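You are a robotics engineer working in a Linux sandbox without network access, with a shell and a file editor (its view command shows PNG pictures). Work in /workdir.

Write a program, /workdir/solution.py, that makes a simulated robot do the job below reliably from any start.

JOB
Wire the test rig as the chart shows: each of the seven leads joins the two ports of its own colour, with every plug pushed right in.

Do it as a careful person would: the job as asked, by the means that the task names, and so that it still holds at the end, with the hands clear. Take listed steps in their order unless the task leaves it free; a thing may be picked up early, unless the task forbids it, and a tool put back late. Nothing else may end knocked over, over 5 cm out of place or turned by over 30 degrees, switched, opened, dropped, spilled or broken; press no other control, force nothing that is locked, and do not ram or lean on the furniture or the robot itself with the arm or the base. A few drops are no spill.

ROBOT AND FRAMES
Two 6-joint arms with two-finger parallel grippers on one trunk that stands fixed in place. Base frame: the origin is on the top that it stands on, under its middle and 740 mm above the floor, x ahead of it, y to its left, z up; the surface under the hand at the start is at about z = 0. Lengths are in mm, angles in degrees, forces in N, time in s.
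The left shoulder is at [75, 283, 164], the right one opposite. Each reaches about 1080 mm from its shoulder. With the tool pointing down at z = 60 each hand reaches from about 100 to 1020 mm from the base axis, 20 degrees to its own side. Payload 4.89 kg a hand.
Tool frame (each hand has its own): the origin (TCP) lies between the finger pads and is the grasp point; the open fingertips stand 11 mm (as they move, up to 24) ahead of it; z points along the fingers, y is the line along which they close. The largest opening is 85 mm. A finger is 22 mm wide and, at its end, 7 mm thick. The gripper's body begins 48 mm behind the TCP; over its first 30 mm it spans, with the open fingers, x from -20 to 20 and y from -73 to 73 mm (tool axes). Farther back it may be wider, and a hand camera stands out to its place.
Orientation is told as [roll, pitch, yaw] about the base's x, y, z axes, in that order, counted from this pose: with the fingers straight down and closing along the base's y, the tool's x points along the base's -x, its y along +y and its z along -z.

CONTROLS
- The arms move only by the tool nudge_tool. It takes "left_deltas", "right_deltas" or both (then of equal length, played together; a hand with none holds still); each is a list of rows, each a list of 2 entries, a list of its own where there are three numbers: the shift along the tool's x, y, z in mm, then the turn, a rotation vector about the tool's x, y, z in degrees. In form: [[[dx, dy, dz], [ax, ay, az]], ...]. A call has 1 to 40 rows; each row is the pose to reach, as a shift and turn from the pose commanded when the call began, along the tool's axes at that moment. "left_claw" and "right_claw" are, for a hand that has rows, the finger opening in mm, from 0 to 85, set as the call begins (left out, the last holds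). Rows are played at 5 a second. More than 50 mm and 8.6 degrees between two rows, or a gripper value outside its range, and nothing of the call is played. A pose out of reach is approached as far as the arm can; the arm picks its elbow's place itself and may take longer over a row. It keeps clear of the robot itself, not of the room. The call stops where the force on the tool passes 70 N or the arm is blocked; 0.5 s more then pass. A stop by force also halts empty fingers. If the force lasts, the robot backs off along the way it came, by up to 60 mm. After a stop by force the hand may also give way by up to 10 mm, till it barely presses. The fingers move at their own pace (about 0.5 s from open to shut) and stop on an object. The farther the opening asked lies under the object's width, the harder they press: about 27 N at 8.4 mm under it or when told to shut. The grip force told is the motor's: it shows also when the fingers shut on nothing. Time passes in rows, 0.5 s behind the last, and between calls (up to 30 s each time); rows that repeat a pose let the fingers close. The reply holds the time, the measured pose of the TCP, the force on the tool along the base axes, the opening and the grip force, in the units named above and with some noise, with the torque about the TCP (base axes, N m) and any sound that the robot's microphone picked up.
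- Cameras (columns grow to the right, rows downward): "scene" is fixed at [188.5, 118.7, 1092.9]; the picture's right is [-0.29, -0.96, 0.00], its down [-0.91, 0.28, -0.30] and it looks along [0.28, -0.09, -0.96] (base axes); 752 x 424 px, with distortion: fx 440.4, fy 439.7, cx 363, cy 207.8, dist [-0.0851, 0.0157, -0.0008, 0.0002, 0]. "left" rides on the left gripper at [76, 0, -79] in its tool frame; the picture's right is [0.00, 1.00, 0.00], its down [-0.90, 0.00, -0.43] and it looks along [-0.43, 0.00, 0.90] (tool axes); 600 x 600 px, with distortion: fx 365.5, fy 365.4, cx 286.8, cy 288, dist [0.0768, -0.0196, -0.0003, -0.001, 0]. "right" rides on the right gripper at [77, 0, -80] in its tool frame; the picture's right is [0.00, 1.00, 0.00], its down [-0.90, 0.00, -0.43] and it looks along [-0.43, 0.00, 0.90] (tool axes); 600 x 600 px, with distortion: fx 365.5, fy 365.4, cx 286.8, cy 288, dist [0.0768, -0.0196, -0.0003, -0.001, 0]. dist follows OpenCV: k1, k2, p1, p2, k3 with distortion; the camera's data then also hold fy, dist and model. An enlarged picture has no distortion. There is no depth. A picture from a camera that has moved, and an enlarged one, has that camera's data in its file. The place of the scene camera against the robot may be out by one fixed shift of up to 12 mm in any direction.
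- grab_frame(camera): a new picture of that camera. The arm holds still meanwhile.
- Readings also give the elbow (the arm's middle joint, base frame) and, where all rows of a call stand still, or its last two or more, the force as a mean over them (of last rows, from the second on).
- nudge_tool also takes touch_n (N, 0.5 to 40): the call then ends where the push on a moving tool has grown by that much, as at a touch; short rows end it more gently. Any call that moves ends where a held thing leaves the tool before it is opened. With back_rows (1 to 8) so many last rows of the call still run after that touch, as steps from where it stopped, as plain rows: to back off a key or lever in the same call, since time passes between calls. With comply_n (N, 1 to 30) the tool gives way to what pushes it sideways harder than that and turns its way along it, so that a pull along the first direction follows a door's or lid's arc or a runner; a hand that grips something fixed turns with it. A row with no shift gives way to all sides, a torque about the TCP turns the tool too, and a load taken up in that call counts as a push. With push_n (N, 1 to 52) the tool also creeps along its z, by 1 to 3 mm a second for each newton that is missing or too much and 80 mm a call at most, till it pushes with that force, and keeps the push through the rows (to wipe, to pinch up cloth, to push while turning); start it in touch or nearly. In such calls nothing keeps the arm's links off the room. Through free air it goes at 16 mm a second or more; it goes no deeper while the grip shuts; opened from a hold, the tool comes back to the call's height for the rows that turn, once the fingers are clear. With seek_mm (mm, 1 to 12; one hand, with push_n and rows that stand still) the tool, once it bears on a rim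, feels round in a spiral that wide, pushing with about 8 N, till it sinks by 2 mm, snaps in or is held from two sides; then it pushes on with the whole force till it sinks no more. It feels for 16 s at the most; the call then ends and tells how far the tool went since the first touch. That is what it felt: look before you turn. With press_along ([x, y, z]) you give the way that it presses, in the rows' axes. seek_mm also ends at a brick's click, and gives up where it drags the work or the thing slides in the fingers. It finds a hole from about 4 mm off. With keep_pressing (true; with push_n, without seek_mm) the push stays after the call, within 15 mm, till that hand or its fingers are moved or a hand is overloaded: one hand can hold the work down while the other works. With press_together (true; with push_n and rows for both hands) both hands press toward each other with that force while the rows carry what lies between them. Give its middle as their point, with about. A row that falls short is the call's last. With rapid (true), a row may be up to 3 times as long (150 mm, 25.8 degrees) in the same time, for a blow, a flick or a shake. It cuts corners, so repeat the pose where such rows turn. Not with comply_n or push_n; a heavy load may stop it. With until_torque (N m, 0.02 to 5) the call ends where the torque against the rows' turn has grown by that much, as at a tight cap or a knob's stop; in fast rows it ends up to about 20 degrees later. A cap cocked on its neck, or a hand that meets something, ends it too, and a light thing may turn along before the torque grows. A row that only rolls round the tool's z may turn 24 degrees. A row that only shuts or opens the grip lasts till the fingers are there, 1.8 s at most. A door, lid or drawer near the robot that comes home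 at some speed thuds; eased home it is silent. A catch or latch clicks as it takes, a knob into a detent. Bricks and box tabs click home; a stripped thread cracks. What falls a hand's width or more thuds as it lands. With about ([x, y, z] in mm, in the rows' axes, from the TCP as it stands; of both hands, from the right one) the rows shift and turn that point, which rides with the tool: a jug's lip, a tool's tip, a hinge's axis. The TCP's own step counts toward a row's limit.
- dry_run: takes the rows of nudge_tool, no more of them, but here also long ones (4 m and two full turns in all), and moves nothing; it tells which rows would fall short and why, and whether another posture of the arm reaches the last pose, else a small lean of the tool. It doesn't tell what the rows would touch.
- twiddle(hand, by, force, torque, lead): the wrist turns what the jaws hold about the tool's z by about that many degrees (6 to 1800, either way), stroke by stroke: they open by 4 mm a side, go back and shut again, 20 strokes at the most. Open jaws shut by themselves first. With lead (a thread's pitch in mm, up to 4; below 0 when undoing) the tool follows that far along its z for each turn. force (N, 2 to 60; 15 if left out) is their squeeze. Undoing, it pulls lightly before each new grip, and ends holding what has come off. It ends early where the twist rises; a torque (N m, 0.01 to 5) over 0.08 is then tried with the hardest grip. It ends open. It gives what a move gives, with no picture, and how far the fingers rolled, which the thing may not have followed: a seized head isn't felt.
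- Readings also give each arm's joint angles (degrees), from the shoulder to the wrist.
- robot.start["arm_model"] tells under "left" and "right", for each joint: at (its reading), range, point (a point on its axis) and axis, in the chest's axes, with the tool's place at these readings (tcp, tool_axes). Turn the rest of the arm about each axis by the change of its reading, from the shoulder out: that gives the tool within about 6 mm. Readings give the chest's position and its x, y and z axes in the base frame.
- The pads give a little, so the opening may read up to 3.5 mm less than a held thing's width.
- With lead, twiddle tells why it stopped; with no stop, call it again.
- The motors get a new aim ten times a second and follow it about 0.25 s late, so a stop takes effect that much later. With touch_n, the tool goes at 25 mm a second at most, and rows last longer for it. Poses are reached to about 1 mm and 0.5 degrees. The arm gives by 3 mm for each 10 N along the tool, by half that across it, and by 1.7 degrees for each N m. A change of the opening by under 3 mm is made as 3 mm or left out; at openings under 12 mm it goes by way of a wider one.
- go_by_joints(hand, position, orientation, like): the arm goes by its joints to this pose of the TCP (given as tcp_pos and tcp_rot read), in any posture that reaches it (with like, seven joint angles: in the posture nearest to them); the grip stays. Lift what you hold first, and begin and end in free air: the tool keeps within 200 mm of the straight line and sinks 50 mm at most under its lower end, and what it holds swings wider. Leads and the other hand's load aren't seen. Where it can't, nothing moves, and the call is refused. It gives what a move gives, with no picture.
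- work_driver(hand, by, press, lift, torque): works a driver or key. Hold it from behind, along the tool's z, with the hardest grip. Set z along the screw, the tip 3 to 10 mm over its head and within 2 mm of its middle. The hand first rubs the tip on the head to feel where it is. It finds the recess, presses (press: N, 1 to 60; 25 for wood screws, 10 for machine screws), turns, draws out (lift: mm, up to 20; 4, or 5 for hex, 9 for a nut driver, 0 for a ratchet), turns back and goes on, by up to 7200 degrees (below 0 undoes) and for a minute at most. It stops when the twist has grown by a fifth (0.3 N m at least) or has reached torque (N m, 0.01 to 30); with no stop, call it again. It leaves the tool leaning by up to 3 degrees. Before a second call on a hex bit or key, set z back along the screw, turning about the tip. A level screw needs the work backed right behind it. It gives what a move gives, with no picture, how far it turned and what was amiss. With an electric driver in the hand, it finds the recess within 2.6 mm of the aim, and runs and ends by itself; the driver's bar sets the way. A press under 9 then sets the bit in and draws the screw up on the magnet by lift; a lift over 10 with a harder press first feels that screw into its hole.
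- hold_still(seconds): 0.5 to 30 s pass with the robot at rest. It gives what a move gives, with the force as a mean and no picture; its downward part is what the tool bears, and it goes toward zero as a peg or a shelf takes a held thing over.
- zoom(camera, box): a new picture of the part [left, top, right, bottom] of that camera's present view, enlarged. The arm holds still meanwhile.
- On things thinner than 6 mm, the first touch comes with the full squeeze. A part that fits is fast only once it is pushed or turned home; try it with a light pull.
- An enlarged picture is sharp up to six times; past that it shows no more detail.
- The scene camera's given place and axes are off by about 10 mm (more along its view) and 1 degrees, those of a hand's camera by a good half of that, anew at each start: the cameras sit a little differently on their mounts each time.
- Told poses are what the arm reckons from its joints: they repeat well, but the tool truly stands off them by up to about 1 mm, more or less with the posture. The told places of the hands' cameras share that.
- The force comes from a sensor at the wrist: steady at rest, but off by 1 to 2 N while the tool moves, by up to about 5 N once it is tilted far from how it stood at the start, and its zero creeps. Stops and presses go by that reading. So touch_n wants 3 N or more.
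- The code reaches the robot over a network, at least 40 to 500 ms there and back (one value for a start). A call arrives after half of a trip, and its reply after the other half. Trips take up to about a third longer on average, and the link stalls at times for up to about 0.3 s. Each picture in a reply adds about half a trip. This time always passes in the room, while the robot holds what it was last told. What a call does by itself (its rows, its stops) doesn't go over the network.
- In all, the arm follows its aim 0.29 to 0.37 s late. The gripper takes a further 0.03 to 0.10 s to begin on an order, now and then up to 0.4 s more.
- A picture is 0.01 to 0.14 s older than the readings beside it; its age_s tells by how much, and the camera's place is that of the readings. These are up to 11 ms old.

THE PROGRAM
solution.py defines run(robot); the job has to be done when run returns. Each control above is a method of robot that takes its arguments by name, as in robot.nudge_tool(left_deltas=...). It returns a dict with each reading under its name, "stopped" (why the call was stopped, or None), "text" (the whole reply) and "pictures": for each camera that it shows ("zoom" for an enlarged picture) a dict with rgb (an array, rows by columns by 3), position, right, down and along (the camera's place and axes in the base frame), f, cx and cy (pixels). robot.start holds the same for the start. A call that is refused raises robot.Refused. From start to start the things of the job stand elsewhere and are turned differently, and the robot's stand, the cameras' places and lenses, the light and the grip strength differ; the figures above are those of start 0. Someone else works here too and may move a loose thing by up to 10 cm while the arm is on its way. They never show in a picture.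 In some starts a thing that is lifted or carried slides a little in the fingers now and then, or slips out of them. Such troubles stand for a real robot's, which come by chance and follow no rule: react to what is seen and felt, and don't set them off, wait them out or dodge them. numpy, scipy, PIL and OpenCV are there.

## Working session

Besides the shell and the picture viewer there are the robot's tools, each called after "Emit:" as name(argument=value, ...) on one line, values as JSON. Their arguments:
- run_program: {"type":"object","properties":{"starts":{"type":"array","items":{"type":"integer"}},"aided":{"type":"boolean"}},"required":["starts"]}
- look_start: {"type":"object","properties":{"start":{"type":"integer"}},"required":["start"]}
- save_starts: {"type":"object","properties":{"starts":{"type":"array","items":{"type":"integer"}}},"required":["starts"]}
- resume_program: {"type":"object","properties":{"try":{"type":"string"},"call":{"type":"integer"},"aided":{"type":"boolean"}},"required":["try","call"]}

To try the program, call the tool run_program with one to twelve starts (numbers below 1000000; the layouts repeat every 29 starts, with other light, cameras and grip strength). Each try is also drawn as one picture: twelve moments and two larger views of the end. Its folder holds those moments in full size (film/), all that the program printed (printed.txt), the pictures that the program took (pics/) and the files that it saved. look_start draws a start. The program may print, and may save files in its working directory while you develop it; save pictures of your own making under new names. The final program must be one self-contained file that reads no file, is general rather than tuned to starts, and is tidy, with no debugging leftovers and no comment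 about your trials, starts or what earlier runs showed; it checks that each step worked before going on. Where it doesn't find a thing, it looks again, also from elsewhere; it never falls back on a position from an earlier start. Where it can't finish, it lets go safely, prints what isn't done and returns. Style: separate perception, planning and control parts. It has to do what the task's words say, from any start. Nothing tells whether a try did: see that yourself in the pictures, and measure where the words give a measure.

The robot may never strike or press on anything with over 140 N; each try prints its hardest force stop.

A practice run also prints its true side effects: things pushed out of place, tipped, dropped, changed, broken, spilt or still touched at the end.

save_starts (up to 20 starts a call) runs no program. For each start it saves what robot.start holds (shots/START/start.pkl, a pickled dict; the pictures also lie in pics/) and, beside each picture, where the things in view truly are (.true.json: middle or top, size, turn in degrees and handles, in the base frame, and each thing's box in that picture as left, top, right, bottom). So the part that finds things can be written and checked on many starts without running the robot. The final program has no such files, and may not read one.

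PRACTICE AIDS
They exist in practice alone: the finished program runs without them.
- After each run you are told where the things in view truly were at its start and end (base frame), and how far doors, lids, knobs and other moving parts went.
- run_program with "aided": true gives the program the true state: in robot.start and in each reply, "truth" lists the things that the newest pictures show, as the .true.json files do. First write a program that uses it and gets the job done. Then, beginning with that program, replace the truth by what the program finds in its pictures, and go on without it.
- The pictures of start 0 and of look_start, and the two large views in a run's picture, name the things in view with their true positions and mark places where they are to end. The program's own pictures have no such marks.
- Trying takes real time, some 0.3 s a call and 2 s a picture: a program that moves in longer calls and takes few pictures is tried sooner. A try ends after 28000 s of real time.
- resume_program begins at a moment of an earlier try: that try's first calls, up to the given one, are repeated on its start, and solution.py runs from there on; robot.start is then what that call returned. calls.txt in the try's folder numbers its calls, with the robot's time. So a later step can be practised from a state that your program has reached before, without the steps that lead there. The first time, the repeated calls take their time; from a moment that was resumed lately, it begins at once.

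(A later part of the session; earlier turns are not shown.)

View /workdir/v/a.png

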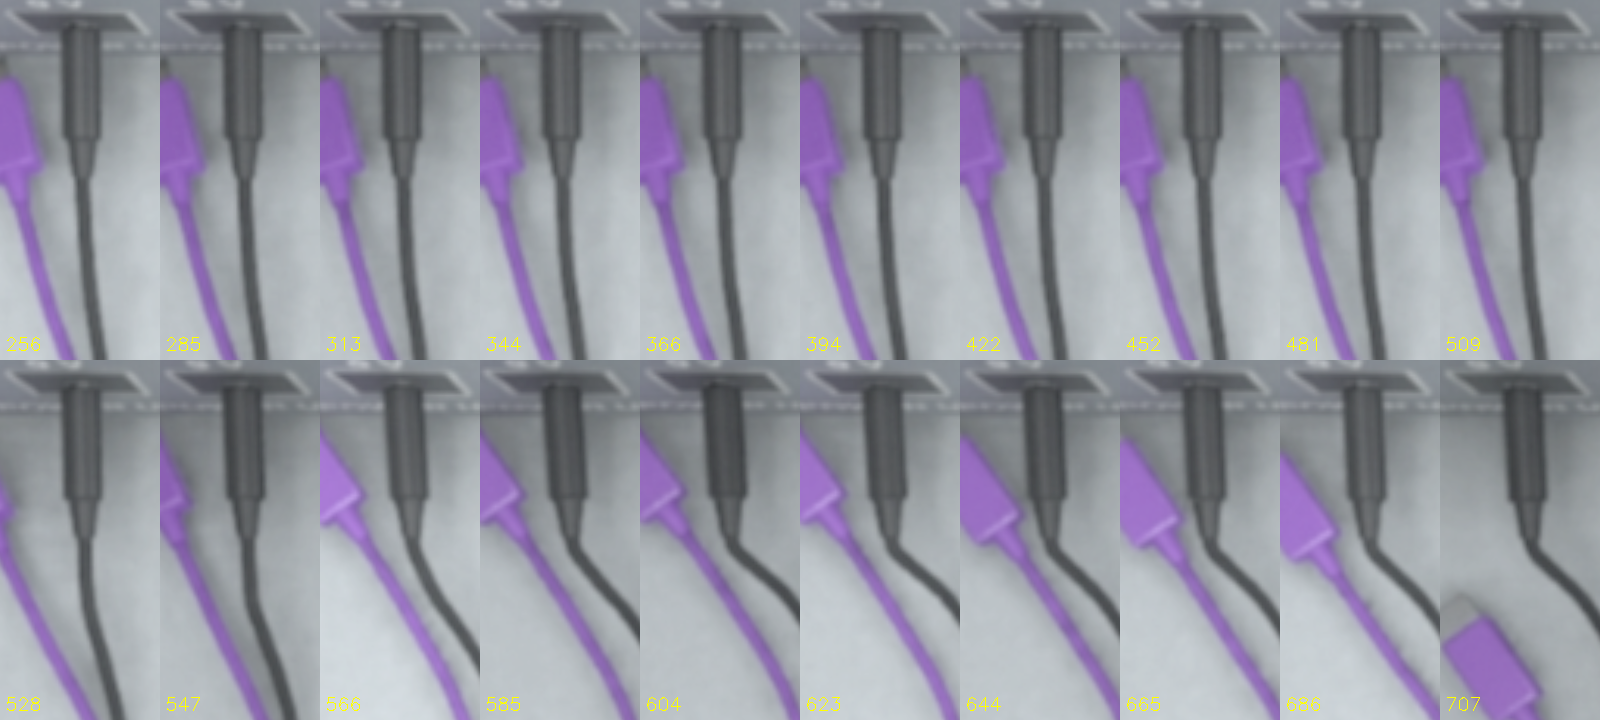

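```bash
cd /workdir && ls && wc -l src/* && cat src/10_base.py src/60_control.py
```

```text
anom.py
build.py
calls.py
core.py
dev.py
exp1.py
exp2.py
exp3.py
exp4.py
exp5.py
exp6.py
exp7.py
held.pkl
keep_026.py
lib0.py
lib1.py
mont.py
old
old2
old3
pics
qs.py
rec.py
rigs.py
runs
shots
solution.py
src
start0
stops.py
t1.py
t10.py
t11.py
t12.py
t13.py
t14.py
t15.py
t16.py
t2.py
t3.py
t4.py
t5.py
t6.py
t7.py
t8.py
t9.py
tops.py
track.py
v
verify.py
zs.py
  110 src/10_base.py
  195 src/20_view.py
  218 src/30_table.py
  127 src/35_fit.py
  131 src/40_room.py
  155 src/50_plan.py
  144 src/60_control.py
  221 src/65_handle.py
   68 src/70_ports.py
  124 src/80_work.py
   15 src/90_run.py
 1508 total
"""Wire the test rig: push both plugs of each lead into the two ports of its colour.

Lengths are in mm, angles in degrees and forces in N; places are in the base frame.
"""
from dataclasses import dataclass, field, replace

import cv2
import numpy as np
from scipy import ndimage
from scipy.optimize import least_squares
from scipy.spatial.transform import Rotation


# =============================================================================
# The parts, the hand, and geometry
# =============================================================================

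@dataclass(frozen=True)
class Kind:
    """A kind of plug: a boot, a body and a pin, one behind the other."""
    width: float
    height: float
    pin_width: float
    pin_height: float
    pin_length: float
    collar: float = 0.0             # length of the metal ring that ends the body
    dent: float = 0.0               # how much of each side is hidden in the pads

    @property
    def flat(self):
        return self.width > self.height

    @property
    def held(self):
        return replace(self, dent=0.5 if self.flat else 0.4)


PHONO = Kind(11.3, 11.3, 3.0, 3.0, 9.2, collar=4.0)
KINDS = {
    "purple": Kind(16.0, 9.0, 12.0, 4.5, 8.0),
    "black": Kind(10.0, 10.0, 5.3, 5.3, 8.5),
    "yellow": PHONO,
    "white": PHONO,
    "red": PHONO,
    "blue": Kind(20.0, 10.0, 14.0, 4.5, 8.0),
    "green": Kind(9.0, 9.0, 3.2, 3.2, 13.5),
}
BODY, BOOT, CORD = 28.7, 9.2, 4.0   # body length, boot length, cord thickness
BOOT_WIDTHS = (5.2, 7.6)            # at the cord and at the body
PATCH = (28.0, 24.0)                # the coloured patch round a port
PORT_HEIGHT = 42.0                  # above the table
HUES = {"red": 5, "yellow": 50, "green": 130, "blue": 220, "purple": 275}

SERVES = {"left": ("purple", "black", "yellow", "white"), "right": ("red", "blue", "green")}
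OUTWARD = {"left": 1.0, "right": -1.0}
FINGER_TIP = 24.0                   # ahead of the TCP, at small openings
FINGER_HALF = 11.0                  # half a finger's width
FINGER_THICK = 7.0
LENS = np.array([77.0, 0.0, -80.0])           # the hand camera, in the tool frame
LENS_AXIS = np.array([-0.43, 0.0, 0.903])

ARM_FOOT = np.array([60.0, 420.0, 164.0])     # the left arm's first joint, at shoulder height
UPPER_ARM, FOREARM = 425.0, 392.0
WRIST = (127.0, 100.0, 242.0)       # the links from the forearm's end to the TCP
TOOL_OFFSET = 134.0                 # of the tool from the first joint's plane, toward the other arm
HOME_LANE = ARM_FOOT[1] - TOOL_OFFSET         # at this y the arm takes up the least room sideways
LEAST_SPAN = 159.0                  # from the shoulder to the forearm's end, with the elbow fully bent
SIDE_ROOM = 208.0                   # free beyond the outermost ports, up to the wall and the rack
RIG_LENGTH = 773.0                  # between its outermost ports
RIG_HEIGHTS = (132.0, 162.0, 102.0)           # the speaker, the monitor, and the other devices,
RIG_STEPS = (49.5, 161.5)                     # which meet this far from the rightmost port

LOW, SLIDE, HIGH = 10.0, 17.0, 58.0           # lifts that clear lying cords, lying plugs, and seated plugs
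DEEPER = 8.0                        # a grip that much deeper than one on the table slips less

AHEAD, LEFT, UP = np.eye(3)


def from_rpy(rpy):
    """The tool's axes for a reading of roll, pitch and yaw."""
    return Rotation.from_euler("xyz", rpy, degrees=True).as_matrix() @ np.diag([-1.0, 1.0, -1.0])


def attitude(tilt=0.0, yaw=0.0, roll=0.0):
    """Tool axes with the fingers pointing down and, by tilt, ahead along yaw."""
    return from_rpy([roll, -tilt, yaw])


def turn(rotvec):
    return Rotation.from_rotvec(rotvec, degrees=True).as_matrix()


def turn_between(axes, other):
    """The rotation vector, in the first frame, that leads to the second."""
    return Rotation.from_matrix(axes.T @ other).as_rotvec(degrees=True)


def heading(yaw):
    yaw = np.radians(yaw)
    return np.stack([np.cos(yaw), np.sin(yaw), np.zeros_like(yaw)], -1)


def wrap(angle):
    return (angle + 180.0) % 360.0 - 180.0


def ramp(value, low, high):
    return np.clip((value - low) / (high - low), 0.0, 1.0)


# =============================================================================
# Control: the hands
# =============================================================================

class Setback(Exception):
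    """A step didn't work; the job goes on from a new look."""


class Mirage(Setback):
    """From close by there is no plug where the view from above showed one."""


class Hand:
    """One arm with its gripper and camera. It keeps track of the pose that was last commanded."""

    def __init__(self, robot, side, filled):
        self.robot, self.side = robot, side
        self.reply = robot.start
        self.aim, self.aim_axes = self.pose()
        self.map = PortMap()
        self.room = Room(side, self.map, filled)
        self.sounds = []

    def pose(self):
        return np.array(self.reply[self.side + "_tcp_pos"], float), from_rpy(self.reply[self.side + "_tcp_rot"])

    @property
    def force(self):
        return np.array(self.reply[self.side + "_contact_force"], float)

    @property
    def opening(self):
        return float(self.reply[self.side + "_gripper_width"])

    def path(self, poses, step):
        """Poses no more than a step apart, from the present aim through the given ones."""
        path = [(self.aim, self.aim_axes)]
        for place, axes in poses:
            start, start_axes = path[-1]
            shift, swing = np.asarray(place, float) - start, turn_between(start_axes, axes)
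            count = max(int(np.ceil(max(np.linalg.norm(shift) / step, np.linalg.norm(swing) / 8.0) - 0.01)), 1)
            path += [(start + shift * k / count, start_axes @ turn(swing * k / count)) for k in range(1, count + 1)]
        return path[1:]

    def rows(self, path):
        return [[(self.aim_axes.T @ (place - self.aim)).tolist(), turn_between(self.aim_axes, axes).tolist()]
                for place, axes in path]

    def route(self, goal):
        """Poses that lead to the goal without brushing the rig, by a detour in front of it if need be."""
        for stand_off in (0.0, 60.0, 90.0, 120.0):
            poses = [([min(place[0], self.map.face_x - stand_off), *place[1:]], axes)
                     for place, axes in ((self.aim, self.aim_axes), goal) if stand_off] + [goal]
            if all(self.room.clears_rig(place, axes, self.opening) for place, axes in self.path(poses, 15.0)[2:-2]):
                break
        return [self.room.raised(*pose) for pose in self.path(poses, 40.0)]

    def reaches(self, *poses):
        text = self.robot.dry_run(**{self.side + "_deltas": self.rows(poses)})["text"]
        return "fall short" not in text

    def move(self, *poses, step=40.0, opening=None, touch=None):
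        """Go through the poses, or hold still. Tells whether the last pose was reached."""
        path = self.path(poses or [(self.aim, self.aim_axes)], step)
        options = {} if touch is None else {"touch_n": touch}
        if opening is not None:
            options[self.side + "_claw"] = min(float(opening), 85.0)
        for first in range(0, len(path), 40):
            part = path[first:first + 40]
            reply = self.robot.nudge_tool(**{self.side + "_deltas": self.rows(part)}, **options)
            if not self.take_in(reply, part):
                return False
        return True

    def must_move(self, *poses, **options):
        if not self.move(*poses, **options):
            raise Setback(self.reply["stopped"] or "the pose is out of reach")

    def set_fingers(self, opening):
        """Open or shut the fingers where they are, without pushing on anything."""
        place = self.pose()[0] if np.linalg.norm(self.force) > 4.0 else self.aim
        self.move(*[(place, self.aim_axes)] * 2, opening=opening)

    def seek(self, force, width):
        """Feel round for a hole ahead, and press into it."""
        reply = self.robot.nudge_tool(**{self.side + "_deltas": [[[0, 0, 0], [0, 0, 0]]] * 3}, push_n=force,
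                                      seek_mm=width, press_along=(self.aim_axes.T @ AHEAD).tolist())
        self.take_in(reply, [self.pose()])
        self.aim, self.aim_axes = self.pose()

    def take_in(self, reply, path):
        """Bring the aim up to date after a call that played the path."""
        self.reply = reply
        self.sounds += [str(reply["heard"])] if "heard" in reply else []
        place, axes = self.pose()
        if reply["stopped"] and "row's line" in reply["stopped"]:
            fine = self.path(path, 0.1)
            self.aim, self.aim_axes = min(fine, key=lambda pose: np.linalg.norm(pose[0] - place))
            return False
        if reply["stopped"] or self.side + " hand out of reach" in reply["text"]:
            self.aim, self.aim_axes = place, axes
            return False
        self.aim, self.aim_axes = path[-1]
        if np.linalg.norm(self.force) < 5.0:
            share = 1.0 if np.linalg.norm(place - self.aim) > 2.0 else 0.2
            self.aim = self.aim + share * (place - self.aim)
            self.aim_axes = self.aim_axes @ turn(share * turn_between(self.aim_axes, axes))
        return True

    def view_of(self, picture):
        place, axes = self.pose()
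        fingers = [place + finger_outline(self.opening, sign) @ axes.T for sign in (-1, 1)]
        return View(picture, self.map.mount, fingers)

    def look(self):
        return self.view_of(self.robot.grab_frame(camera=self.side)["pictures"][self.side])

    def look_closely(self, point, radius):
        """An enlarged picture of what lies within the radius of a point."""
        picture = self.robot.start["pictures"][self.side]
        place, axes = self.pose()
        start_place = np.array(self.robot.start[self.side + "_tcp_pos"], float)
        start_axes = from_rpy(self.robot.start[self.side + "_tcp_rot"])
        as_at_start = start_place + start_axes @ axes.T @ (point - place)
        view = View(picture, self.map.mount)
        size = view.rgb.shape[0]
        half = np.clip(radius * view.focal[0] / np.linalg.norm(as_at_start - view.place), size / 12, size / 2)
        middle = np.clip(view.project(as_at_start), half, size - half)
        box = [int(v) for v in (*(middle - half), *(middle + half))]
        return self.view_of(self.robot.zoom(camera=self.side, box=box)["pictures"]["zoom"])


def move_together(goals):
    """Move several hands at once, each through its own poses, with open fingers."""
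    paths = {hand: hand.path(poses, 40.0) for hand, poses in goals.items()}
    length = max(len(path) for path in paths.values())
    options = {}
    for hand, path in paths.items():
        options[hand.side + "_deltas"] = hand.rows(path + path[-1:] * (length - len(path)))
        options[hand.side + "_claw"] = 85.0
    reply = next(iter(goals)).robot.nudge_tool(**options)
    return all([hand.take_in(reply, path) for hand, path in paths.items()])
```

```bash
cd /workdir && cat src/65_handle.py
```

```text
# =============================================================================
# Control: handling a plug
# =============================================================================

@dataclass
class Grasp:
    """How a plug sits in the hand: its front and its axes in the tool frame."""
    kind: Kind
    front: np.ndarray
    axes: np.ndarray

    @classmethod
    def of(cls, hand, kind, front, axes):
        place, tool_axes = hand.pose()
        return cls(kind, tool_axes.T @ (front - place), tool_axes.T @ axes)

    def plug_pose(self, hand):
        place, axes = hand.pose()
        return place + axes @ self.front, axes @ self.axes

    def tool_pose(self, front):
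        """The tool's pose that puts the plug's front there, pointing at the rig."""
        return front - self.axes.T @ self.front, self.axes.T

    def depth(self, hand, port):
        """How far the pin's tip is into the port, unless the plug has slid."""
        return self.plug_pose(hand)[0][0] + self.kind.pin_length - port.place[0]


def reach_in(hand, hold):
    """Come down shut where nothing hangs, go across, and open, which pushes hanging cords aside."""
    hand.must_move(*hand.route(hold.pose(HIGH, hold.entry)), opening=0.0)
    hand.must_move(hold.pose(SLIDE, hold.entry), hold.pose(SLIDE), step=8.0, touch=7.0)
    hand.set_fingers(hold.opening)


def grip(hand, hold, leeway, lift=0.0, rise=0.0):
    """Feel down to the table, or to what lies that far above it, rise a little, and shut the fingers."""
    hand.must_move(hold.pose(SLIDE - 4.0), step=8.0, touch=8.0)
    hand.move(hold.pose(lift - 3.0), step=2.0, touch=4.5)
    if hand.pose()[0][2] - hold.pose(lift)[0][2] > leeway:
        raise Setback("a finger landed on something")
    hand.move((hand.aim + rise * UP, hand.aim_axes))
    hand.set_fingers(0.0)
    if hand.opening < CORD / 2:
        raise Setback("the fingers shut on nothing")


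def take(hand, plug, hold):
    """Grip a plug by its body, and see how it sits in the fingers."""
    kind, table_z = plug.kind, hand.map.table_z()
    reach_in(hand, hold)
    front, axes, quality = find_lying_plug(hand.look_closely(plug.middle, 36.0), plug, table_z)
    if quality < SURE:
        raise Mirage("no plug lies there")
    point = front - np.linalg.norm(hold.point - plug.front) * axes[:, 0] - table_z * UP
    hold = replace(hold, point=point, yaw=np.degrees(np.arctan2(axes[1, 0], axes[0, 0])))
    square = replace(hold, tilt=hold.tilt + np.degrees(np.arcsin(axes[2, 0])))
    grip(hand, square if hand.room.allows(*square.pose(), hold.opening) else hold, leeway=2.2,
         lift=max(point[2] - kind.height / 2 - 1.0, 0.0), rise=0.8)
    if abs(hand.opening - kind.width) > 1.5:
        raise Setback("the fingers hold something else than the plug's body")
    place, tool_axes = hand.pose()
    front = front - tool_axes[:, 1] * (tool_axes[:, 1] @ (front - place))
    view = hand.look_closely(front - 10.0 * axes[:, 0], 27.0)
    fit = fit_lying_plug(view, kind.held, front, axes, (1.5, 0.6, 0.05, 2.0, 0.8), table_z)
    if fit[2] < CLEAR:
        fit = max(fit, fit_plug(view, kind.held, front, axes, (3.0, 0.6, 2.0, 6.0, 0.8)), key=lambda fit: fit[2])
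    if fit[2] < SURE:
        raise Setback("the plug isn't between the fingers")
    return Grasp.of(hand, kind, *fit[:2])


def lift_out(hand, hold):
    """Bring what the hand holds out from under the hanging cords, and up."""
    place, axes = hand.aim, hand.aim_axes
    hand.must_move(*[(place + offset, axes) for offset in (LOW * UP, LOW * UP + hold.entry, HIGH * UP + hold.entry)],
                   step=8.0, touch=7.0)


def lay_down(hand, hold, offset=0.0):
    """Lower what the hand holds until it is on the table, and let go."""
    hand.move(hold.pose(1.5, offset), step=6.0, touch=5.0)
    let_go(hand)


def let_go(hand):
    """Open the fingers a little and rise out of the cords."""
    hand.set_fingers(max(hand.opening + 8.0, 14.0))
    rise = max(HIGH + FINGER_TIP + 30.0 - hand.aim[2], 10.0)
    hand.move((hand.aim + rise * UP - 6.0 * AHEAD, hand.aim_axes), step=15.0, touch=10.0)


def line_up(hand, grasp, port):
    """Hold the plug on the port's axis, with its pin's tip a little way off."""
    if not hand.room.allows_push(port, *grasp.tool_pose(port.place), margin=2.0):
        raise Setback("held like this, the plug leaves the hand no room at the port")
    front = port.place - (grasp.kind.pin_length + 7.0) * AHEAD
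    hand.must_move(grasp.tool_pose(front), step=8.0, touch=8.0)
    for _ in range(3):
        error = (grasp.plug_pose(hand)[0] - front) * (LEFT + UP)
        if np.abs(error).max() < 0.4:
            break
        hand.move((hand.aim - error, hand.aim_axes))


def look_again(hand, grasp):
    """The grasp as it is now; a plug may slide in the fingers on its way."""
    kind, (front, axes) = grasp.kind.held, grasp.plug_pose(hand)
    view = hand.look_closely(front - 10.0 * axes[:, 0], 30.0)
    unmoved = fit_plug(view, kind, front, axes, (0.3, 0.3, 0.05, 0.5, 0.5))
    moved = fit_plug(view, kind, front, axes, (3.0, 0.4, 1.2, 5.0, 0.8))
    if unmoved[2] > max(moved[2] - 0.06, SURE):
        return grasp
    if moved[2] < CLEAR - 0.05:
        raise Setback("the plug has slipped")
    return Grasp.of(hand, grasp.kind, *moved[:2])


def start_in(hand, grasp, port):
    """Put the pin into the port's mouth."""
    for attempt in range(2):
        hand.move((hand.aim + (6.5 - grasp.depth(hand, port)) * AHEAD, hand.aim_axes), step=1.5, touch=15.0)
        if grasp.depth(hand, port) > 2.8:
            return
        if attempt == 0:
            hand.seek(force=10.0, width=4.0)
    raise Setback("the pin doesn't find the hole")


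def push_home(hand, grasp, port):
    """Push harder and harder until the plug snaps in. The arm gives way, so more travel is more force."""
    home = np.array([grasp.tool_pose(port.place)[0][0], *hand.aim[1:]])
    for beyond in (3.5, 6.0, 8.5, 11.0, 13.5, 16.0):
        if "snap" in hand.sounds or grasp.depth(hand, port) > grasp.kind.pin_length + 2.5 or hand.force[0] < -42.0:
            break
        hand.move((home + beyond * AHEAD, hand.aim_axes), step=1.5, touch=24.0)
    snapped = "snap" in hand.sounds
    let_go(hand)
    return snapped


def waiting_pose(grasp, port):
    return grasp.tool_pose(port.place - (grasp.kind.pin_length + 32.0) * AHEAD + 22.0 * UP)


def bring_to_port(hand, grasp, port):
    """Carry a plug to its port, and start it in."""
    hand.must_move(*hand.route(waiting_pose(grasp, port)), step=10.0, touch=8.0)
    line_up(hand, grasp, port)
    seen = look_again(hand, grasp)
    if seen is not grasp:
        line_up(hand, seen, port)
    hand.sounds.clear()
    start_in(hand, seen, port)
    return seen


def put_back(hand, grasp, step):
    """Draw a plug away from the rig and lay it down where it came from."""
    place, axes = hand.aim, hand.aim_axes
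    waiting = waiting_pose(grasp, step.port)[0]
    back, out = np.minimum(place, [waiting[0], np.inf, np.inf]), np.maximum(place[2], waiting[2])
    hand.move(hand.room.raised(place + (back - place) / 2, axes), hand.room.raised(np.array([*back[:2], out]), axes),
              step=8.0, touch=25.0)
    hand.move(*hand.route(step.hold.pose(HIGH, step.hold.entry)), step=10.0, touch=8.0)
    lay_down(hand, step.hold, step.hold.entry)


def plug_in(hand, step):
    """Take a plug and put it into its port. Tells whether it was heard to snap home."""
    grasp = take(hand, step.plug, step.hold)
    lift_out(hand, step.hold)
    try:
        grasp = bring_to_port(hand, grasp, step.port)
    except Setback:
        if hand.opening > CORD / 2:
            put_back(hand, grasp, step)
        raise
    return push_home(hand, grasp, step.port)


def shift_plug(hand, step):
    """Carry a plug to a better place, or drag it there by its cord."""
    hold, goal = step.hold, step.goal
    reach_in(hand, hold)
    grip(hand, hold, leeway=7.0)
    if hand.opening > CORD + 3.0:
        lift_out(hand, hold)
        hand.move(*hand.route(goal.pose(HIGH)), step=10.0, touch=7.0)
    else:
        hand.move(hold.pose(LOW / 2), goal.pose(LOW / 2), step=8.0, touch=6.0)
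    lay_down(hand, goal, (hand.aim - goal.pose()[0]) * (AHEAD + LEFT))


def look_at_port(hand, port):
    """The front and the axes of the plug in a port, or None if the port is empty."""
    place, axes = pose_at_port(port, 24.0, 17)
    hand.must_move(*hand.route((place + 24.0 * UP, axes)), opening=port.kind.width + 18.0)
    return fit_plug_in_port(hand.look_closely(port.place - 18.0 * AHEAD, 32.0), port)


def push_again(hand, port, front, axes):
    """Grip a plug that is part of the way in, deeply, and push. Tells whether it was heard to snap home."""
    stances = hand.room.stances(port, DEEPER)
    if not stances:
        raise Setback("the hand has no room at the port")
    _, setback, tilt = stances[0]
    place, tool_axes = pose_at_port(port, setback, tilt, DEEPER)
    place = place + (front - setback * axes[:, 0]) - (port.place - setback * AHEAD)
    hand.must_move((place + 25.0 * UP, tool_axes), opening=port.kind.width + 9.0)
    hand.must_move((place, tool_axes), step=5.0, touch=6.0)
    grasp = Grasp.of(hand, port.kind, front, axes)
    hand.set_fingers(0.0)
    if abs(hand.opening - port.kind.width) > 1.5:
        raise Setback("the fingers don't hold the plug in the port")
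    hand.sounds.clear()
    hand.move(grasp.tool_pose(np.array([front[0], *port.place[1:]])), step=2.0, touch=10.0)
    return push_home(hand, grasp, port)
```

```bash
cd /workdir && cat src/80_work.py src/90_run.py
```

```text
def survey(hands, stance):
    """Pictures of the table from above. Each stance looks from other places."""
    left, right = hands
    back, aside, height = ((28, 0, 225), (90, 45, 250), (40, -50, 190), (150, -20, 290))[stance % 4]
    views = []
    for insets in ((0.0, 330.0), (165.0, 165.0), (330.0, 0.0)):
        move_together({hand: hand.route(hand.room.nearest_fit(
            [hand.map.face_x - back, hand.room.end() - (inset + aside) * OUTWARD[hand.side], height], attitude(-25)))
            for hand, inset in zip(hands, insets)})
        views += [hand.look() for hand in hands]
    face = left.map.face_x
    return Table(views, (face - 340.0, right.room.end() - 190.0), (face, left.room.end() + 190.0), left.room.filled)


class Job:
    """Keeps track of which ports are wired, and works until all of them are seen to be."""

    def __init__(self, hands, filled):
        self.hands = hands
        self.hand_for = {colour: hand for hand in hands for colour in SERVES[hand.side]}
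        self.ports = [port for colour, hand in self.hand_for.items() for port in hand.map.of_colour(colour)]
        self.filled = filled        # ports with a plug in them
        self.home = set()           # those whose plug is right in
        self.unsure = set()         # those that need a look
        self.failures, self.mirages = [], []
        self.looks = 0              # since the last plug went in, those that led to nothing

    def make_way(self, hand):
        for other in self.hands:
            if other is not hand and abs(other.aim[1] - other.room.end()) > 70.0:
                other.move(*other.route(rest_pose(other)))

    def check(self, port):
        """Look at a port, and push its plug home if it is only part of the way in."""
        hand = self.hand_for[port.colour]
        self.make_way(hand)
        for attempt in range(4):
            plug = look_at_port(hand, port)
            (self.filled.add if plug else self.filled.discard)(port)
            right_in = plug and port.place[0] - plug[0][0] < (1.8 if port in self.home else 0.9)
            (self.home.add if right_in else self.home.discard)(port)
            if right_in or not plug or attempt == 3:
                break
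            if push_again(hand, port, *plug):
                self.home.add(port)

    def loose_plugs(self, table, free):
        """For each colour, the clearest plugs on the table, as many as it has free ports."""
        loose = []
        for colour, ports in free.items():
            plugs = table.plugs(colour)
            for plug in plugs:
                plug.score -= 0.12 * sum(np.linalg.norm(plug.middle - other.middle) < 8.0 for other in self.mirages)
            plugs.sort(key=lambda plug: -plug.score)
            loose += [plug for plug in plugs[:len(ports)] if plug.score > max(0.54 - 0.04 * self.looks, 0.3)]
        return loose

    def plan(self, table):
        free = {}
        for port in self.ports:
            if port not in self.filled:
                free.setdefault(port.colour, []).append(port)
        rooms = {colour: hand.room for colour, hand in self.hand_for.items()}
        return next_step(rooms, table, self.loose_plugs(table, free), free, self.failures)

    def perform(self, step):
        hand = self.hand_for[step.plug.colour]
        self.make_way(hand)
        if not hand.reaches(step.hold.pose()):
            raise Setback("the plug is out of reach")
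        if step.goal:
            shift_plug(hand, step)
            self.failures.append(step)
            return
        (self.home if plug_in(hand, step) else self.unsure).add(step.port)
        self.filled.add(step.port)
        self.looks = 0

    def attempt(self, action, subject):
        """Do something; if it doesn't work, get the hands free again."""
        try:
            action(subject)
        except Setback as setback:
            print("setback:", setback)
            if isinstance(subject, Step):
                self.learn(subject, setback)
            for hand in self.hands:
                if hand.aim[2] < HIGH + FINGER_TIP + 25.0:
                    let_go(hand)

    def learn(self, step, setback):
        self.failures.append(step)
        if isinstance(setback, Mirage):
            self.mirages.append(step.plug)
            self.looks += 1
        if step.port and np.linalg.norm(self.hand_for[step.plug.colour].aim - step.port.place) < 60.0:
            self.unsure.add(step.port)

    def check_ports(self, ports):
        for port in sorted(ports, key=lambda port: port.place[1]):
            self.attempt(self.check, port)
        self.unsure.clear()

    def work(self):
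        for _ in range(70):
            self.check_ports(self.unsure)
            if len(self.filled) == len(self.ports):
                self.check_ports(self.ports)
                if len(self.filled) == len(self.ports):
                    return
            step = self.plan(survey(self.hands, self.looks))
            if step:
                self.attempt(self.perform, step)
                continue
            self.looks += 1
            if self.looks > 12:
                return
            if self.looks % 4 == 2:
                self.unsure.update(port for port in self.ports if port not in self.home)

    def undone(self):
        return [colour for colour in KINDS if sum(port.colour == colour for port in self.home) < 2]


def run(robot):
    filled = set()
    hands = [Hand(robot, side, filled) for side in SERVES]
    if not find_ports(hands):
        print("Not done: no lead is plugged in, as the ports weren't all found.")
        return
    job = Job(hands, filled)
    try:
        job.work()
    except robot.Refused as refusal:
        print("refused:", refusal)
        for hand in hands:
            let_go(hand)
    move_together({hand: hand.route(rest_pose(hand)) for hand in hands})
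    print("Not done: the leads " + ", ".join(job.undone()) if job.undone() else "All seven leads are plugged in.")
```

```bash
cd /workdir && cat src/40_room.py src/50_plan.py src/70_ports.py
```

```text
# =============================================================================
# Planning: room for the arms
# =============================================================================

def arm_joints(side, place, axes):
    """Where the elbow and the forearm's end are for a pose of the tool, and how far the arm is stretched."""
    outward = OUTWARD[side]
    foot = ARM_FOOT * [1.0, outward, 1.0]
    wrist = place - WRIST[2] * axes[:, 2] - foot
    offset = np.arcsin(min(TOOL_OFFSET / np.hypot(*wrist[:2]), 1.0))
    yaw = np.degrees(np.arctan2(wrist[1], wrist[0]) + outward * offset)
    ahead, left = heading(yaw), heading(yaw + 90.0)
    link = np.cross(axes[:, 2], left)
    end = wrist - WRIST[1] * link / np.linalg.norm(link) + WRIST[0] * outward * left
    span = np.hypot(end @ ahead, end[2])
    bend = np.arccos(np.clip((UPPER_ARM ** 2 + span ** 2 - FOREARM ** 2) / (2 * UPPER_ARM * span), -1, 1))
    rise = np.arctan2(end[2], end @ ahead) + bend
    elbow = UPPER_ARM * (np.cos(rise) * ahead + np.sin(rise) * UP) + (end @ left) * left
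    return foot + elbow, foot + end, span


def finger_outline(opening, sign):
    """Corner points of one finger with its links, in the tool frame."""
    inner = opening / 2 - 0.5
    levels = [(FINGER_HALF + 1, FINGER_THICK + 2, FINGER_TIP + 1), (FINGER_HALF + 4, 24.0, 5.0), (20.0, 45.0, -40.0)]
    return np.array([[a * x, sign * y, z] for x, thick, z in levels for a in (-1, 1) for y in (inner, inner + thick)])


def hand_sections(opening):
    """The hand from the wrist to the fingertips: the tool's z, with the half widths along x and y there."""
    half = opening / 2
    return np.array([(-150.0, 53, 35), (-81.2, 53, 35), (-81.1, 37, 35), (-81.0, 20, 45), (-48.0, 20, 73),
                     (-15.0, 15, half + 32), (5.0, FINGER_HALF, half + 20),
                     (FINGER_TIP, FINGER_HALF, half + FINGER_THICK)])


def hand_outline(opening):
    """Corner points of the fingers, the gripper's body and its camera, in the tool frame."""
    boxes = [(0.0, *section) for section in hand_sections(opening)] + [(LENS[0], LENS[2] + 10, 25, 25)]
    return np.array([[middle + a * x, b * y, z] for middle, z, x, y in boxes for a in (-1, 1) for b in (-1, 1)])


def camera_on(target, distance, axes):
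    """The tool pose that puts the target in the middle of the hand's picture."""
    return target - axes @ (LENS + distance * LENS_AXIS), axes


def pose_over(point, yaw, tilt, tip_z):
    """The tool's pose with its z through the point and the fingertips down to the height tip_z."""
    axes, lean = attitude(tilt, yaw), np.radians(tilt)
    height = tip_z + FINGER_TIP * np.cos(lean) + (FINGER_HALF - 1.0) * abs(np.sin(lean))
    return point - axes[:, 2] * (height - point[2]) / np.cos(lean), axes


def pose_at_port(port, setback, tilt, deeper=0.0):
    """The tool's pose with the fingers round a plug that is right in, that far behind its body's front."""
    return pose_over(port.place - setback * AHEAD, 0.0, tilt, port.place[2] - port.kind.height / 2 - deeper)


class Room:
    """What one arm has to keep off: the rig, the plugs in it, the wall or the rack at its side, and itself."""

    def __init__(self, side, port_map, filled):
        self.side, self.map, self.filled = side, port_map, filled

    def end(self):
        """The y of the outermost port."""
        return max((port.place[1] for port in self.map.ports), key=lambda y: y * OUTWARD[self.side])

    def clears_itself(self, place, axes):
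        return arm_joints(self.side, place, axes)[2] > LEAST_SPAN

    def clears_side(self, place, axes):
        elbow, wrist, _ = arm_joints(self.side, place, axes)
        limit = self.end() * OUTWARD[self.side] + SIDE_ROOM
        if self.side == "left" and elbow[1] + 68.0 > limit:
            return False
        return wrist[1] * OUTWARD[self.side] + 75.0 < limit

    def clears_rig(self, place, axes, opening, margin=3.5):
        x, y, z = (place + hand_outline(opening) @ axes.T).T
        right_end = self.end() - RIG_LENGTH * (self.side == "left")
        heights = np.take(RIG_HEIGHTS, np.searchsorted(np.add(RIG_STEPS, [-margin, margin]), y - right_end))
        return not np.any((x > self.map.face_x - margin) & (z < heights))

    def clears_plugs(self, place, axes, opening):
        sections = hand_sections(opening).T
        for port in self.filled:
            if abs(port.place[1] - place[1]) < 90.0:
                half = port.kind.width / 2
                points = port.place + [(-back, side * min(half, 41.0 - back), up) for back in (8, 18, 28, 38)
                                       for side in (-1, 0, 1) for up in (-4, 4)]
                x, y, z = ((points - place) @ axes).T
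                if np.any((np.abs(x) < np.interp(z, *sections[:2]) + 2.0) & (z < FINGER_TIP + 2.0)
                          & (np.abs(y) < np.interp(z, *sections[::2]) + 2.0)):
                    return False
        return True

    def allows(self, place, axes, opening):
        """Whether the hand can work at that pose."""
        return (self.clears_rig(place, axes, opening) and self.clears_itself(place, axes)
                and self.clears_side(place, axes) and self.clears_plugs(place, axes, opening))

    def allows_push(self, port, place, axes, margin=4.5):
        """Whether the hand can bring a plug to the port and push it in, up to that pose."""
        return (self.clears_rig(place, axes, port.kind.width + 8.0, margin) and self.clears_side(place, axes)
                and self.clears_itself(place - (port.kind.pin_length + 6.0) * AHEAD, axes))

    def stances(self, port, deeper=0.0):
        """The setbacks and tilts with which a plug can be pushed into the port, each after its cost."""
        return sorted((abs(tilt - 12) / 4 + abs(setback - 20) / 2, setback, tilt)
                      for setback in (16.0, 19.0, 22.0, 25.0, 28.0) for tilt in (0, 4, 8, 12, 15, 18, 21)
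                      if self.allows_push(port, *pose_at_port(port, setback, tilt, deeper)))

    def raised(self, place, axes):
        """The pose, raised as far as the elbow needs."""
        while not self.clears_itself(place, axes):
            place = place + 4.0 * UP
        return place, axes

    def nearest_fit(self, place, axes):
        """A pose to look from, shifted toward the home lane and raised as far as the arm needs."""
        place = np.array(place, float)
        lane = HOME_LANE * OUTWARD[self.side] + WRIST[2] * axes[1, 2]
        for y in np.linspace(place[1], lane, 20):
            place[1] = y
            if self.clears_side(place, axes):
                break
        return self.raised(place, axes)


# =============================================================================
# Planning: what to take next, how, and where to bring it
# =============================================================================

@dataclass
class Hold:
    """A way to take hold of something that lies on the table."""
    point: np.ndarray               # on the thing's axis, midway between the pads
    yaw: float
    tilt: float
    opening: float
    cost: float = 0.0
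    entry: np.ndarray = field(default_factory=lambda: np.zeros(3))      # to where nothing hangs in the way

    def pose(self, lift=0.0, offset=0.0):
        """The tool's pose with the fingertips that far above the table."""
        place, axes = pose_over(self.point, self.yaw, self.tilt, 0.0)
        return place + lift * UP + offset, axes


@dataclass
class Step:
    """Take a plug, and either put it into a port or lay it down where it is easier to take."""
    plug: Plug
    hold: Hold
    cost: float
    port: Port = None
    goal: Hold = None


class Planner:
    """Plans for one loose plug. Costs are in square millimetres of things in the way, or as much in trouble."""

    def __init__(self, room, table, plug, port, failures):
        self.room, self.table, self.plug, self.port = room, table, plug, port
        self.stances = room.stances(port)
        self.near = table.surroundings(plug)
        self.failures = [step for step in failures if step.plug.colour == plug.colour]

    def footing(self, point, yaw, width):
        """The opening with which the fingers meet the least on the table, and its cost."""
        options = []
        for gap in (5.0, 3.5, 2.0):
            across = np.arange(width / 2 + 2.0, width / 2 + gap + FINGER_THICK + 0.5)
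            area = self.near.lying.total(point, yaw, steps(FINGER_HALF, 1.0), np.r_[-across, across])[0]
            options.append((area + 5.0 - gap, width + 2 * gap))
        cost, opening = min(options)
        tried = sum(np.linalg.norm(step.hold.point - point) < 5.0 for step in self.failures)
        return opening, cost + 15.0 * tried

    def entries(self, point, yaw):
        """Offsets at which shut fingers can come down, and the plug can go up, past the hanging cords."""
        plug, hanging = self.plug, self.near.hanging
        offsets = plane_grid(np.zeros(3), heading(yaw), heading(yaw + 90.0), steps(36, 6.0), steps(36, 4.0))
        tip = plug.at(plug.kind.pin_length)
        offsets = offsets[offsets[..., 0] < max(self.room.map.face_x - 30.0 - tip[0], 0.1)]
        costs = (0.15 * np.linalg.norm(offsets, axis=1)
                 + 0.30 * hanging.total(point + offsets, yaw, steps(12, 1.0), steps(7, 1.0))
                 + 0.03 * hanging.total(point + offsets, yaw, steps(15, 1.0), steps(13, 1.0))
                 + 0.05 * hanging.total(plug.front + offsets, plug.yaw, np.arange(-BODY, plug.kind.pin_length),
                                        steps(plug.kind.width / 2, 1.0)))
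        return [(costs[index], offsets[index]) for index in np.argsort(costs)[:40]]

    def workable(self, holds):
        """The holds that the arm has room for, each with its way in, the cheapest first."""
        entries, found = {}, []
        for hold in sorted(holds, key=lambda hold: hold.cost):
            if len(found) == 4:
                break
            if not all(self.room.allows(*hold.pose(lift), hold.opening) for lift in (0.0, SLIDE)):
                continue
            spot = (*hold.point, hold.yaw)
            if spot not in entries:
                entries[spot] = self.entries(hold.point, hold.yaw)
            for cost, entry in entries[spot]:
                if all(self.room.allows(*hold.pose(LOW, entry * share), hold.opening) for share in (1.0, 0.5)):
                    found.append(replace(hold, cost=hold.cost + cost, entry=entry))
                    break
        return sorted(found, key=lambda hold: hold.cost)

    def insertion(self):
        """The best way to put the plug into its port, if there is one."""
        plug, holds = self.plug, []
        for extra, setback, tilt in self.stances:
            opening, cost = self.footing(plug.at(-setback), plug.yaw, plug.kind.width)
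            holds.append(Hold(plug.at(-setback), plug.yaw, tilt, opening, cost + extra))
        tried = sum(np.linalg.norm(step.plug.middle - plug.middle) < 30.0 for step in self.failures if step.port)
        return next((Step(plug, hold, hold.cost + 12.0 * tried, self.port) for hold in self.workable(holds)), None)

    def shift(self):
        """The best way to bring the plug to a better place, by its body or by its cord, if there is one."""
        plug = self.plug
        spots = [(plug.at(-setback), plug.yaw, plug.kind.width, abs(setback - 16) / 4) for setback in range(4, 33, 4)]
        spots += [(point, yaw, CORD + 3.0, 12.0 + index)
                  for index, (point, yaw) in enumerate(self.table.trace_cord(plug, 160.0)[2::2])]
        holds = []
        for point, yaw, width, extra in spots:
            opening, cost = self.footing(point, yaw, width)
            holds += [Hold(point, wrap(yaw + half_turn), tilt, opening, cost + extra + abs(tilt) / 5)
                      for half_turn in (0.0, 180.0) if abs(wrap(yaw + half_turn)) < 110.0
                      for tilt in (20, 10, 0, -10, -20, -30)]
        return min(filter(None, map(self.shift_with, self.workable(holds))), key=lambda step: step.cost, default=None)

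    def shift_with(self, hold):
        """The step that brings the plug to the freest place that this hold can bring it to."""
        plug = self.plug
        offsets = plane_grid(np.zeros(3), AHEAD, LEFT, steps(120, 10.0), steps(80, 10.0)).reshape(-1, 3)
        lengths = np.linalg.norm(offsets, axis=1)
        lead = np.linalg.norm(hold.point - plug.middle)
        if lead > BODY:             # held by its cord, the plug trails behind the hand
            pulls = (lengths > 45.0) & (lengths < 85.0) & (offsets @ (hold.point - plug.middle) > 0.3 * lengths * lead)
            offsets, lengths, swing = offsets[pulls], lengths[pulls], 0.0
            middles = hold.point + offsets * (1.0 - lead / lengths[:, None])
            yaws = np.degrees(np.arctan2(-offsets[:, 1], -offsets[:, 0]))
        else:
            offsets, lengths = offsets[lengths > 25.0], lengths[lengths > 25.0]
            swing = float(np.clip(-plug.yaw, -30.0, 30.0))
            middles, yaws = plug.middle + offsets, np.full(len(offsets), plug.yaw + swing)
        crowding = (self.near.foreign.blurred(14.0).read(middles[None])[0]
                    + 0.3 * self.near.lying.blurred(14.0).read(middles[None])[0])
        costs = 60.0 * crowding + 0.03 * lengths + np.abs(yaws) / 30.0
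        tilt = max(min((tilt for _, setback, tilt in self.stances if setback < 26.0), default=0), 10)
        for index in np.argsort(costs):
            goal = replace(hold, point=hold.point + offsets[index], yaw=hold.yaw + swing)
            later = Hold(middles[index] - 18.0 * AHEAD, yaws[index], tilt, plug.kind.width + 10.0)
            if (middles[index, 0] < self.room.map.face_x - 60.0 and self.room.allows(*later.pose(), later.opening)
                    and self.room.allows(*goal.pose(), goal.opening)):
                return Step(plug, hold, 20.0 + hold.cost + costs[index], goal=goal)
        return None


def harm(step, loose):
    """How much the cord that will hang from the step's port gets in the way of the other loose plugs."""
    return sum(6.0 * np.exp(-((plug.middle[1] - step.port.place[1]) / 22.0) ** 2)
               for plug in loose if plug is not step.plug)


def next_step(rooms, table, loose, free, failures):
    """The step to take now. A plug that can't go in from where it lies is moved before it gets hemmed in."""
    options = []
    for colour, ports in free.items():
        plugs = sorted((plug for plug in loose if plug.colour == colour), key=lambda plug: -plug.middle[1])
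        if len(plugs) < len(ports):
            ports = sorted(ports, key=lambda port: sum(abs(port.place[1] - plug.middle[1]) for plug in plugs))
        for plug, port in zip(plugs, ports):
            planner = Planner(rooms[colour], table, plug, port, failures)
            step = planner.insertion()
            if step:
                options.append((step.cost + harm(step, loose), step))
            shift = planner.shift() if not step or step.cost > 20.0 else None
            if shift:
                options.append((shift.cost if step else shift.cost - 35.0, shift))
    return min(options, key=lambda option: option[0], default=(None, None))[1]


# =============================================================================
# The job
# =============================================================================

def first_look(hands):
    """Draw straight back from the chart, then look ahead from the home lanes until both cameras have seen ports."""
    lanes = {hand: HOME_LANE * OUTWARD[hand.side] for hand in hands}
    move_together({hand: [([min(hand.aim[0] - 30.0, 450.0), y, hand.aim[2]], attitude())
                          for y in (hand.aim[1], lanes[hand])] for hand in hands})
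    for x, z, tilt in ((350.0, 230.0, 15), (420.0, 220.0, 25), (290.0, 220.0, 0), (500.0, 220.0, 30)):
        move_together({hand: [([x, lanes[hand], z], attitude(tilt))] for hand in hands})
        for hand in hands:
            hand.map.add(hand.look())
        if all(len(hand.map.ports) > 1 for hand in hands):
            return True
    return False


def calibrate(hands):
    """Look at the ports from many sides, which fixes both their places and the cameras' mounts."""
    stances = ((10, 0, 0, 280), (25, 0, 20, 250), (30, 25, 0, 250), (40, 0, 0, 230), (30, -25, 0, 250),
               (25, 0, -20, 250))
    for tilt, yaw, roll, distance in stances:
        goals = {}
        for hand in hands:
            outward = OUTWARD[hand.side]
            target = np.array([hand.map.face_x, hand.room.end() - 150.0 * outward, PORT_HEIGHT])
            pose = camera_on(target, distance, attitude(tilt, yaw * outward, roll * outward))
            goals[hand] = [hand.room.nearest_fit(*pose)]
        move_together(goals)
        for hand in hands:
            hand.map.add(hand.look())


def rest_pose(hand):
    return hand.room.nearest_fit([hand.map.face_x - 80.0, hand.room.end(), 220.0], attitude())


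def sweep_ports(hand, distance):
    """Pass along the rig from its end inward, then back with a close look at each of the hand's ports."""
    def look_from(y, height, tilt):
        hand.move(hand.room.nearest_fit([hand.map.face_x - distance, y, height], attitude(tilt)))
        hand.map.add(hand.look())

    colours, outward = SERVES[hand.side], OUTWARD[hand.side]
    for y in hand.room.end() - outward * np.arange(0.0, 600.0, 85.0):
        look_from(y, 140.0, 20)
        if not hand.map.lacks(colours, sightings=3):
            break
    for y in sorted((p.place[1] for c in colours for p in hand.map.of_colour(c)), key=lambda y: y * outward):
        look_from(y, 80.0, 12)
    hand.move(*hand.route(rest_pose(hand)))


def find_ports(hands):
    """Map the ports for both hands. Tells whether each hand knows all of its own."""
    if not first_look(hands):
        return False
    calibrate(hands)
    move_together({hand: [rest_pose(hand)] for hand in hands})
    for hand in hands:
        for distance in (55.0, 80.0, 65.0):
            sweep_ports(hand, distance)
            if not hand.map.lacks(SERVES[hand.side], sightings=3):
                break
    return not any(hand.map.lacks(SERVES[hand.side], sightings=2) for hand in hands)
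```

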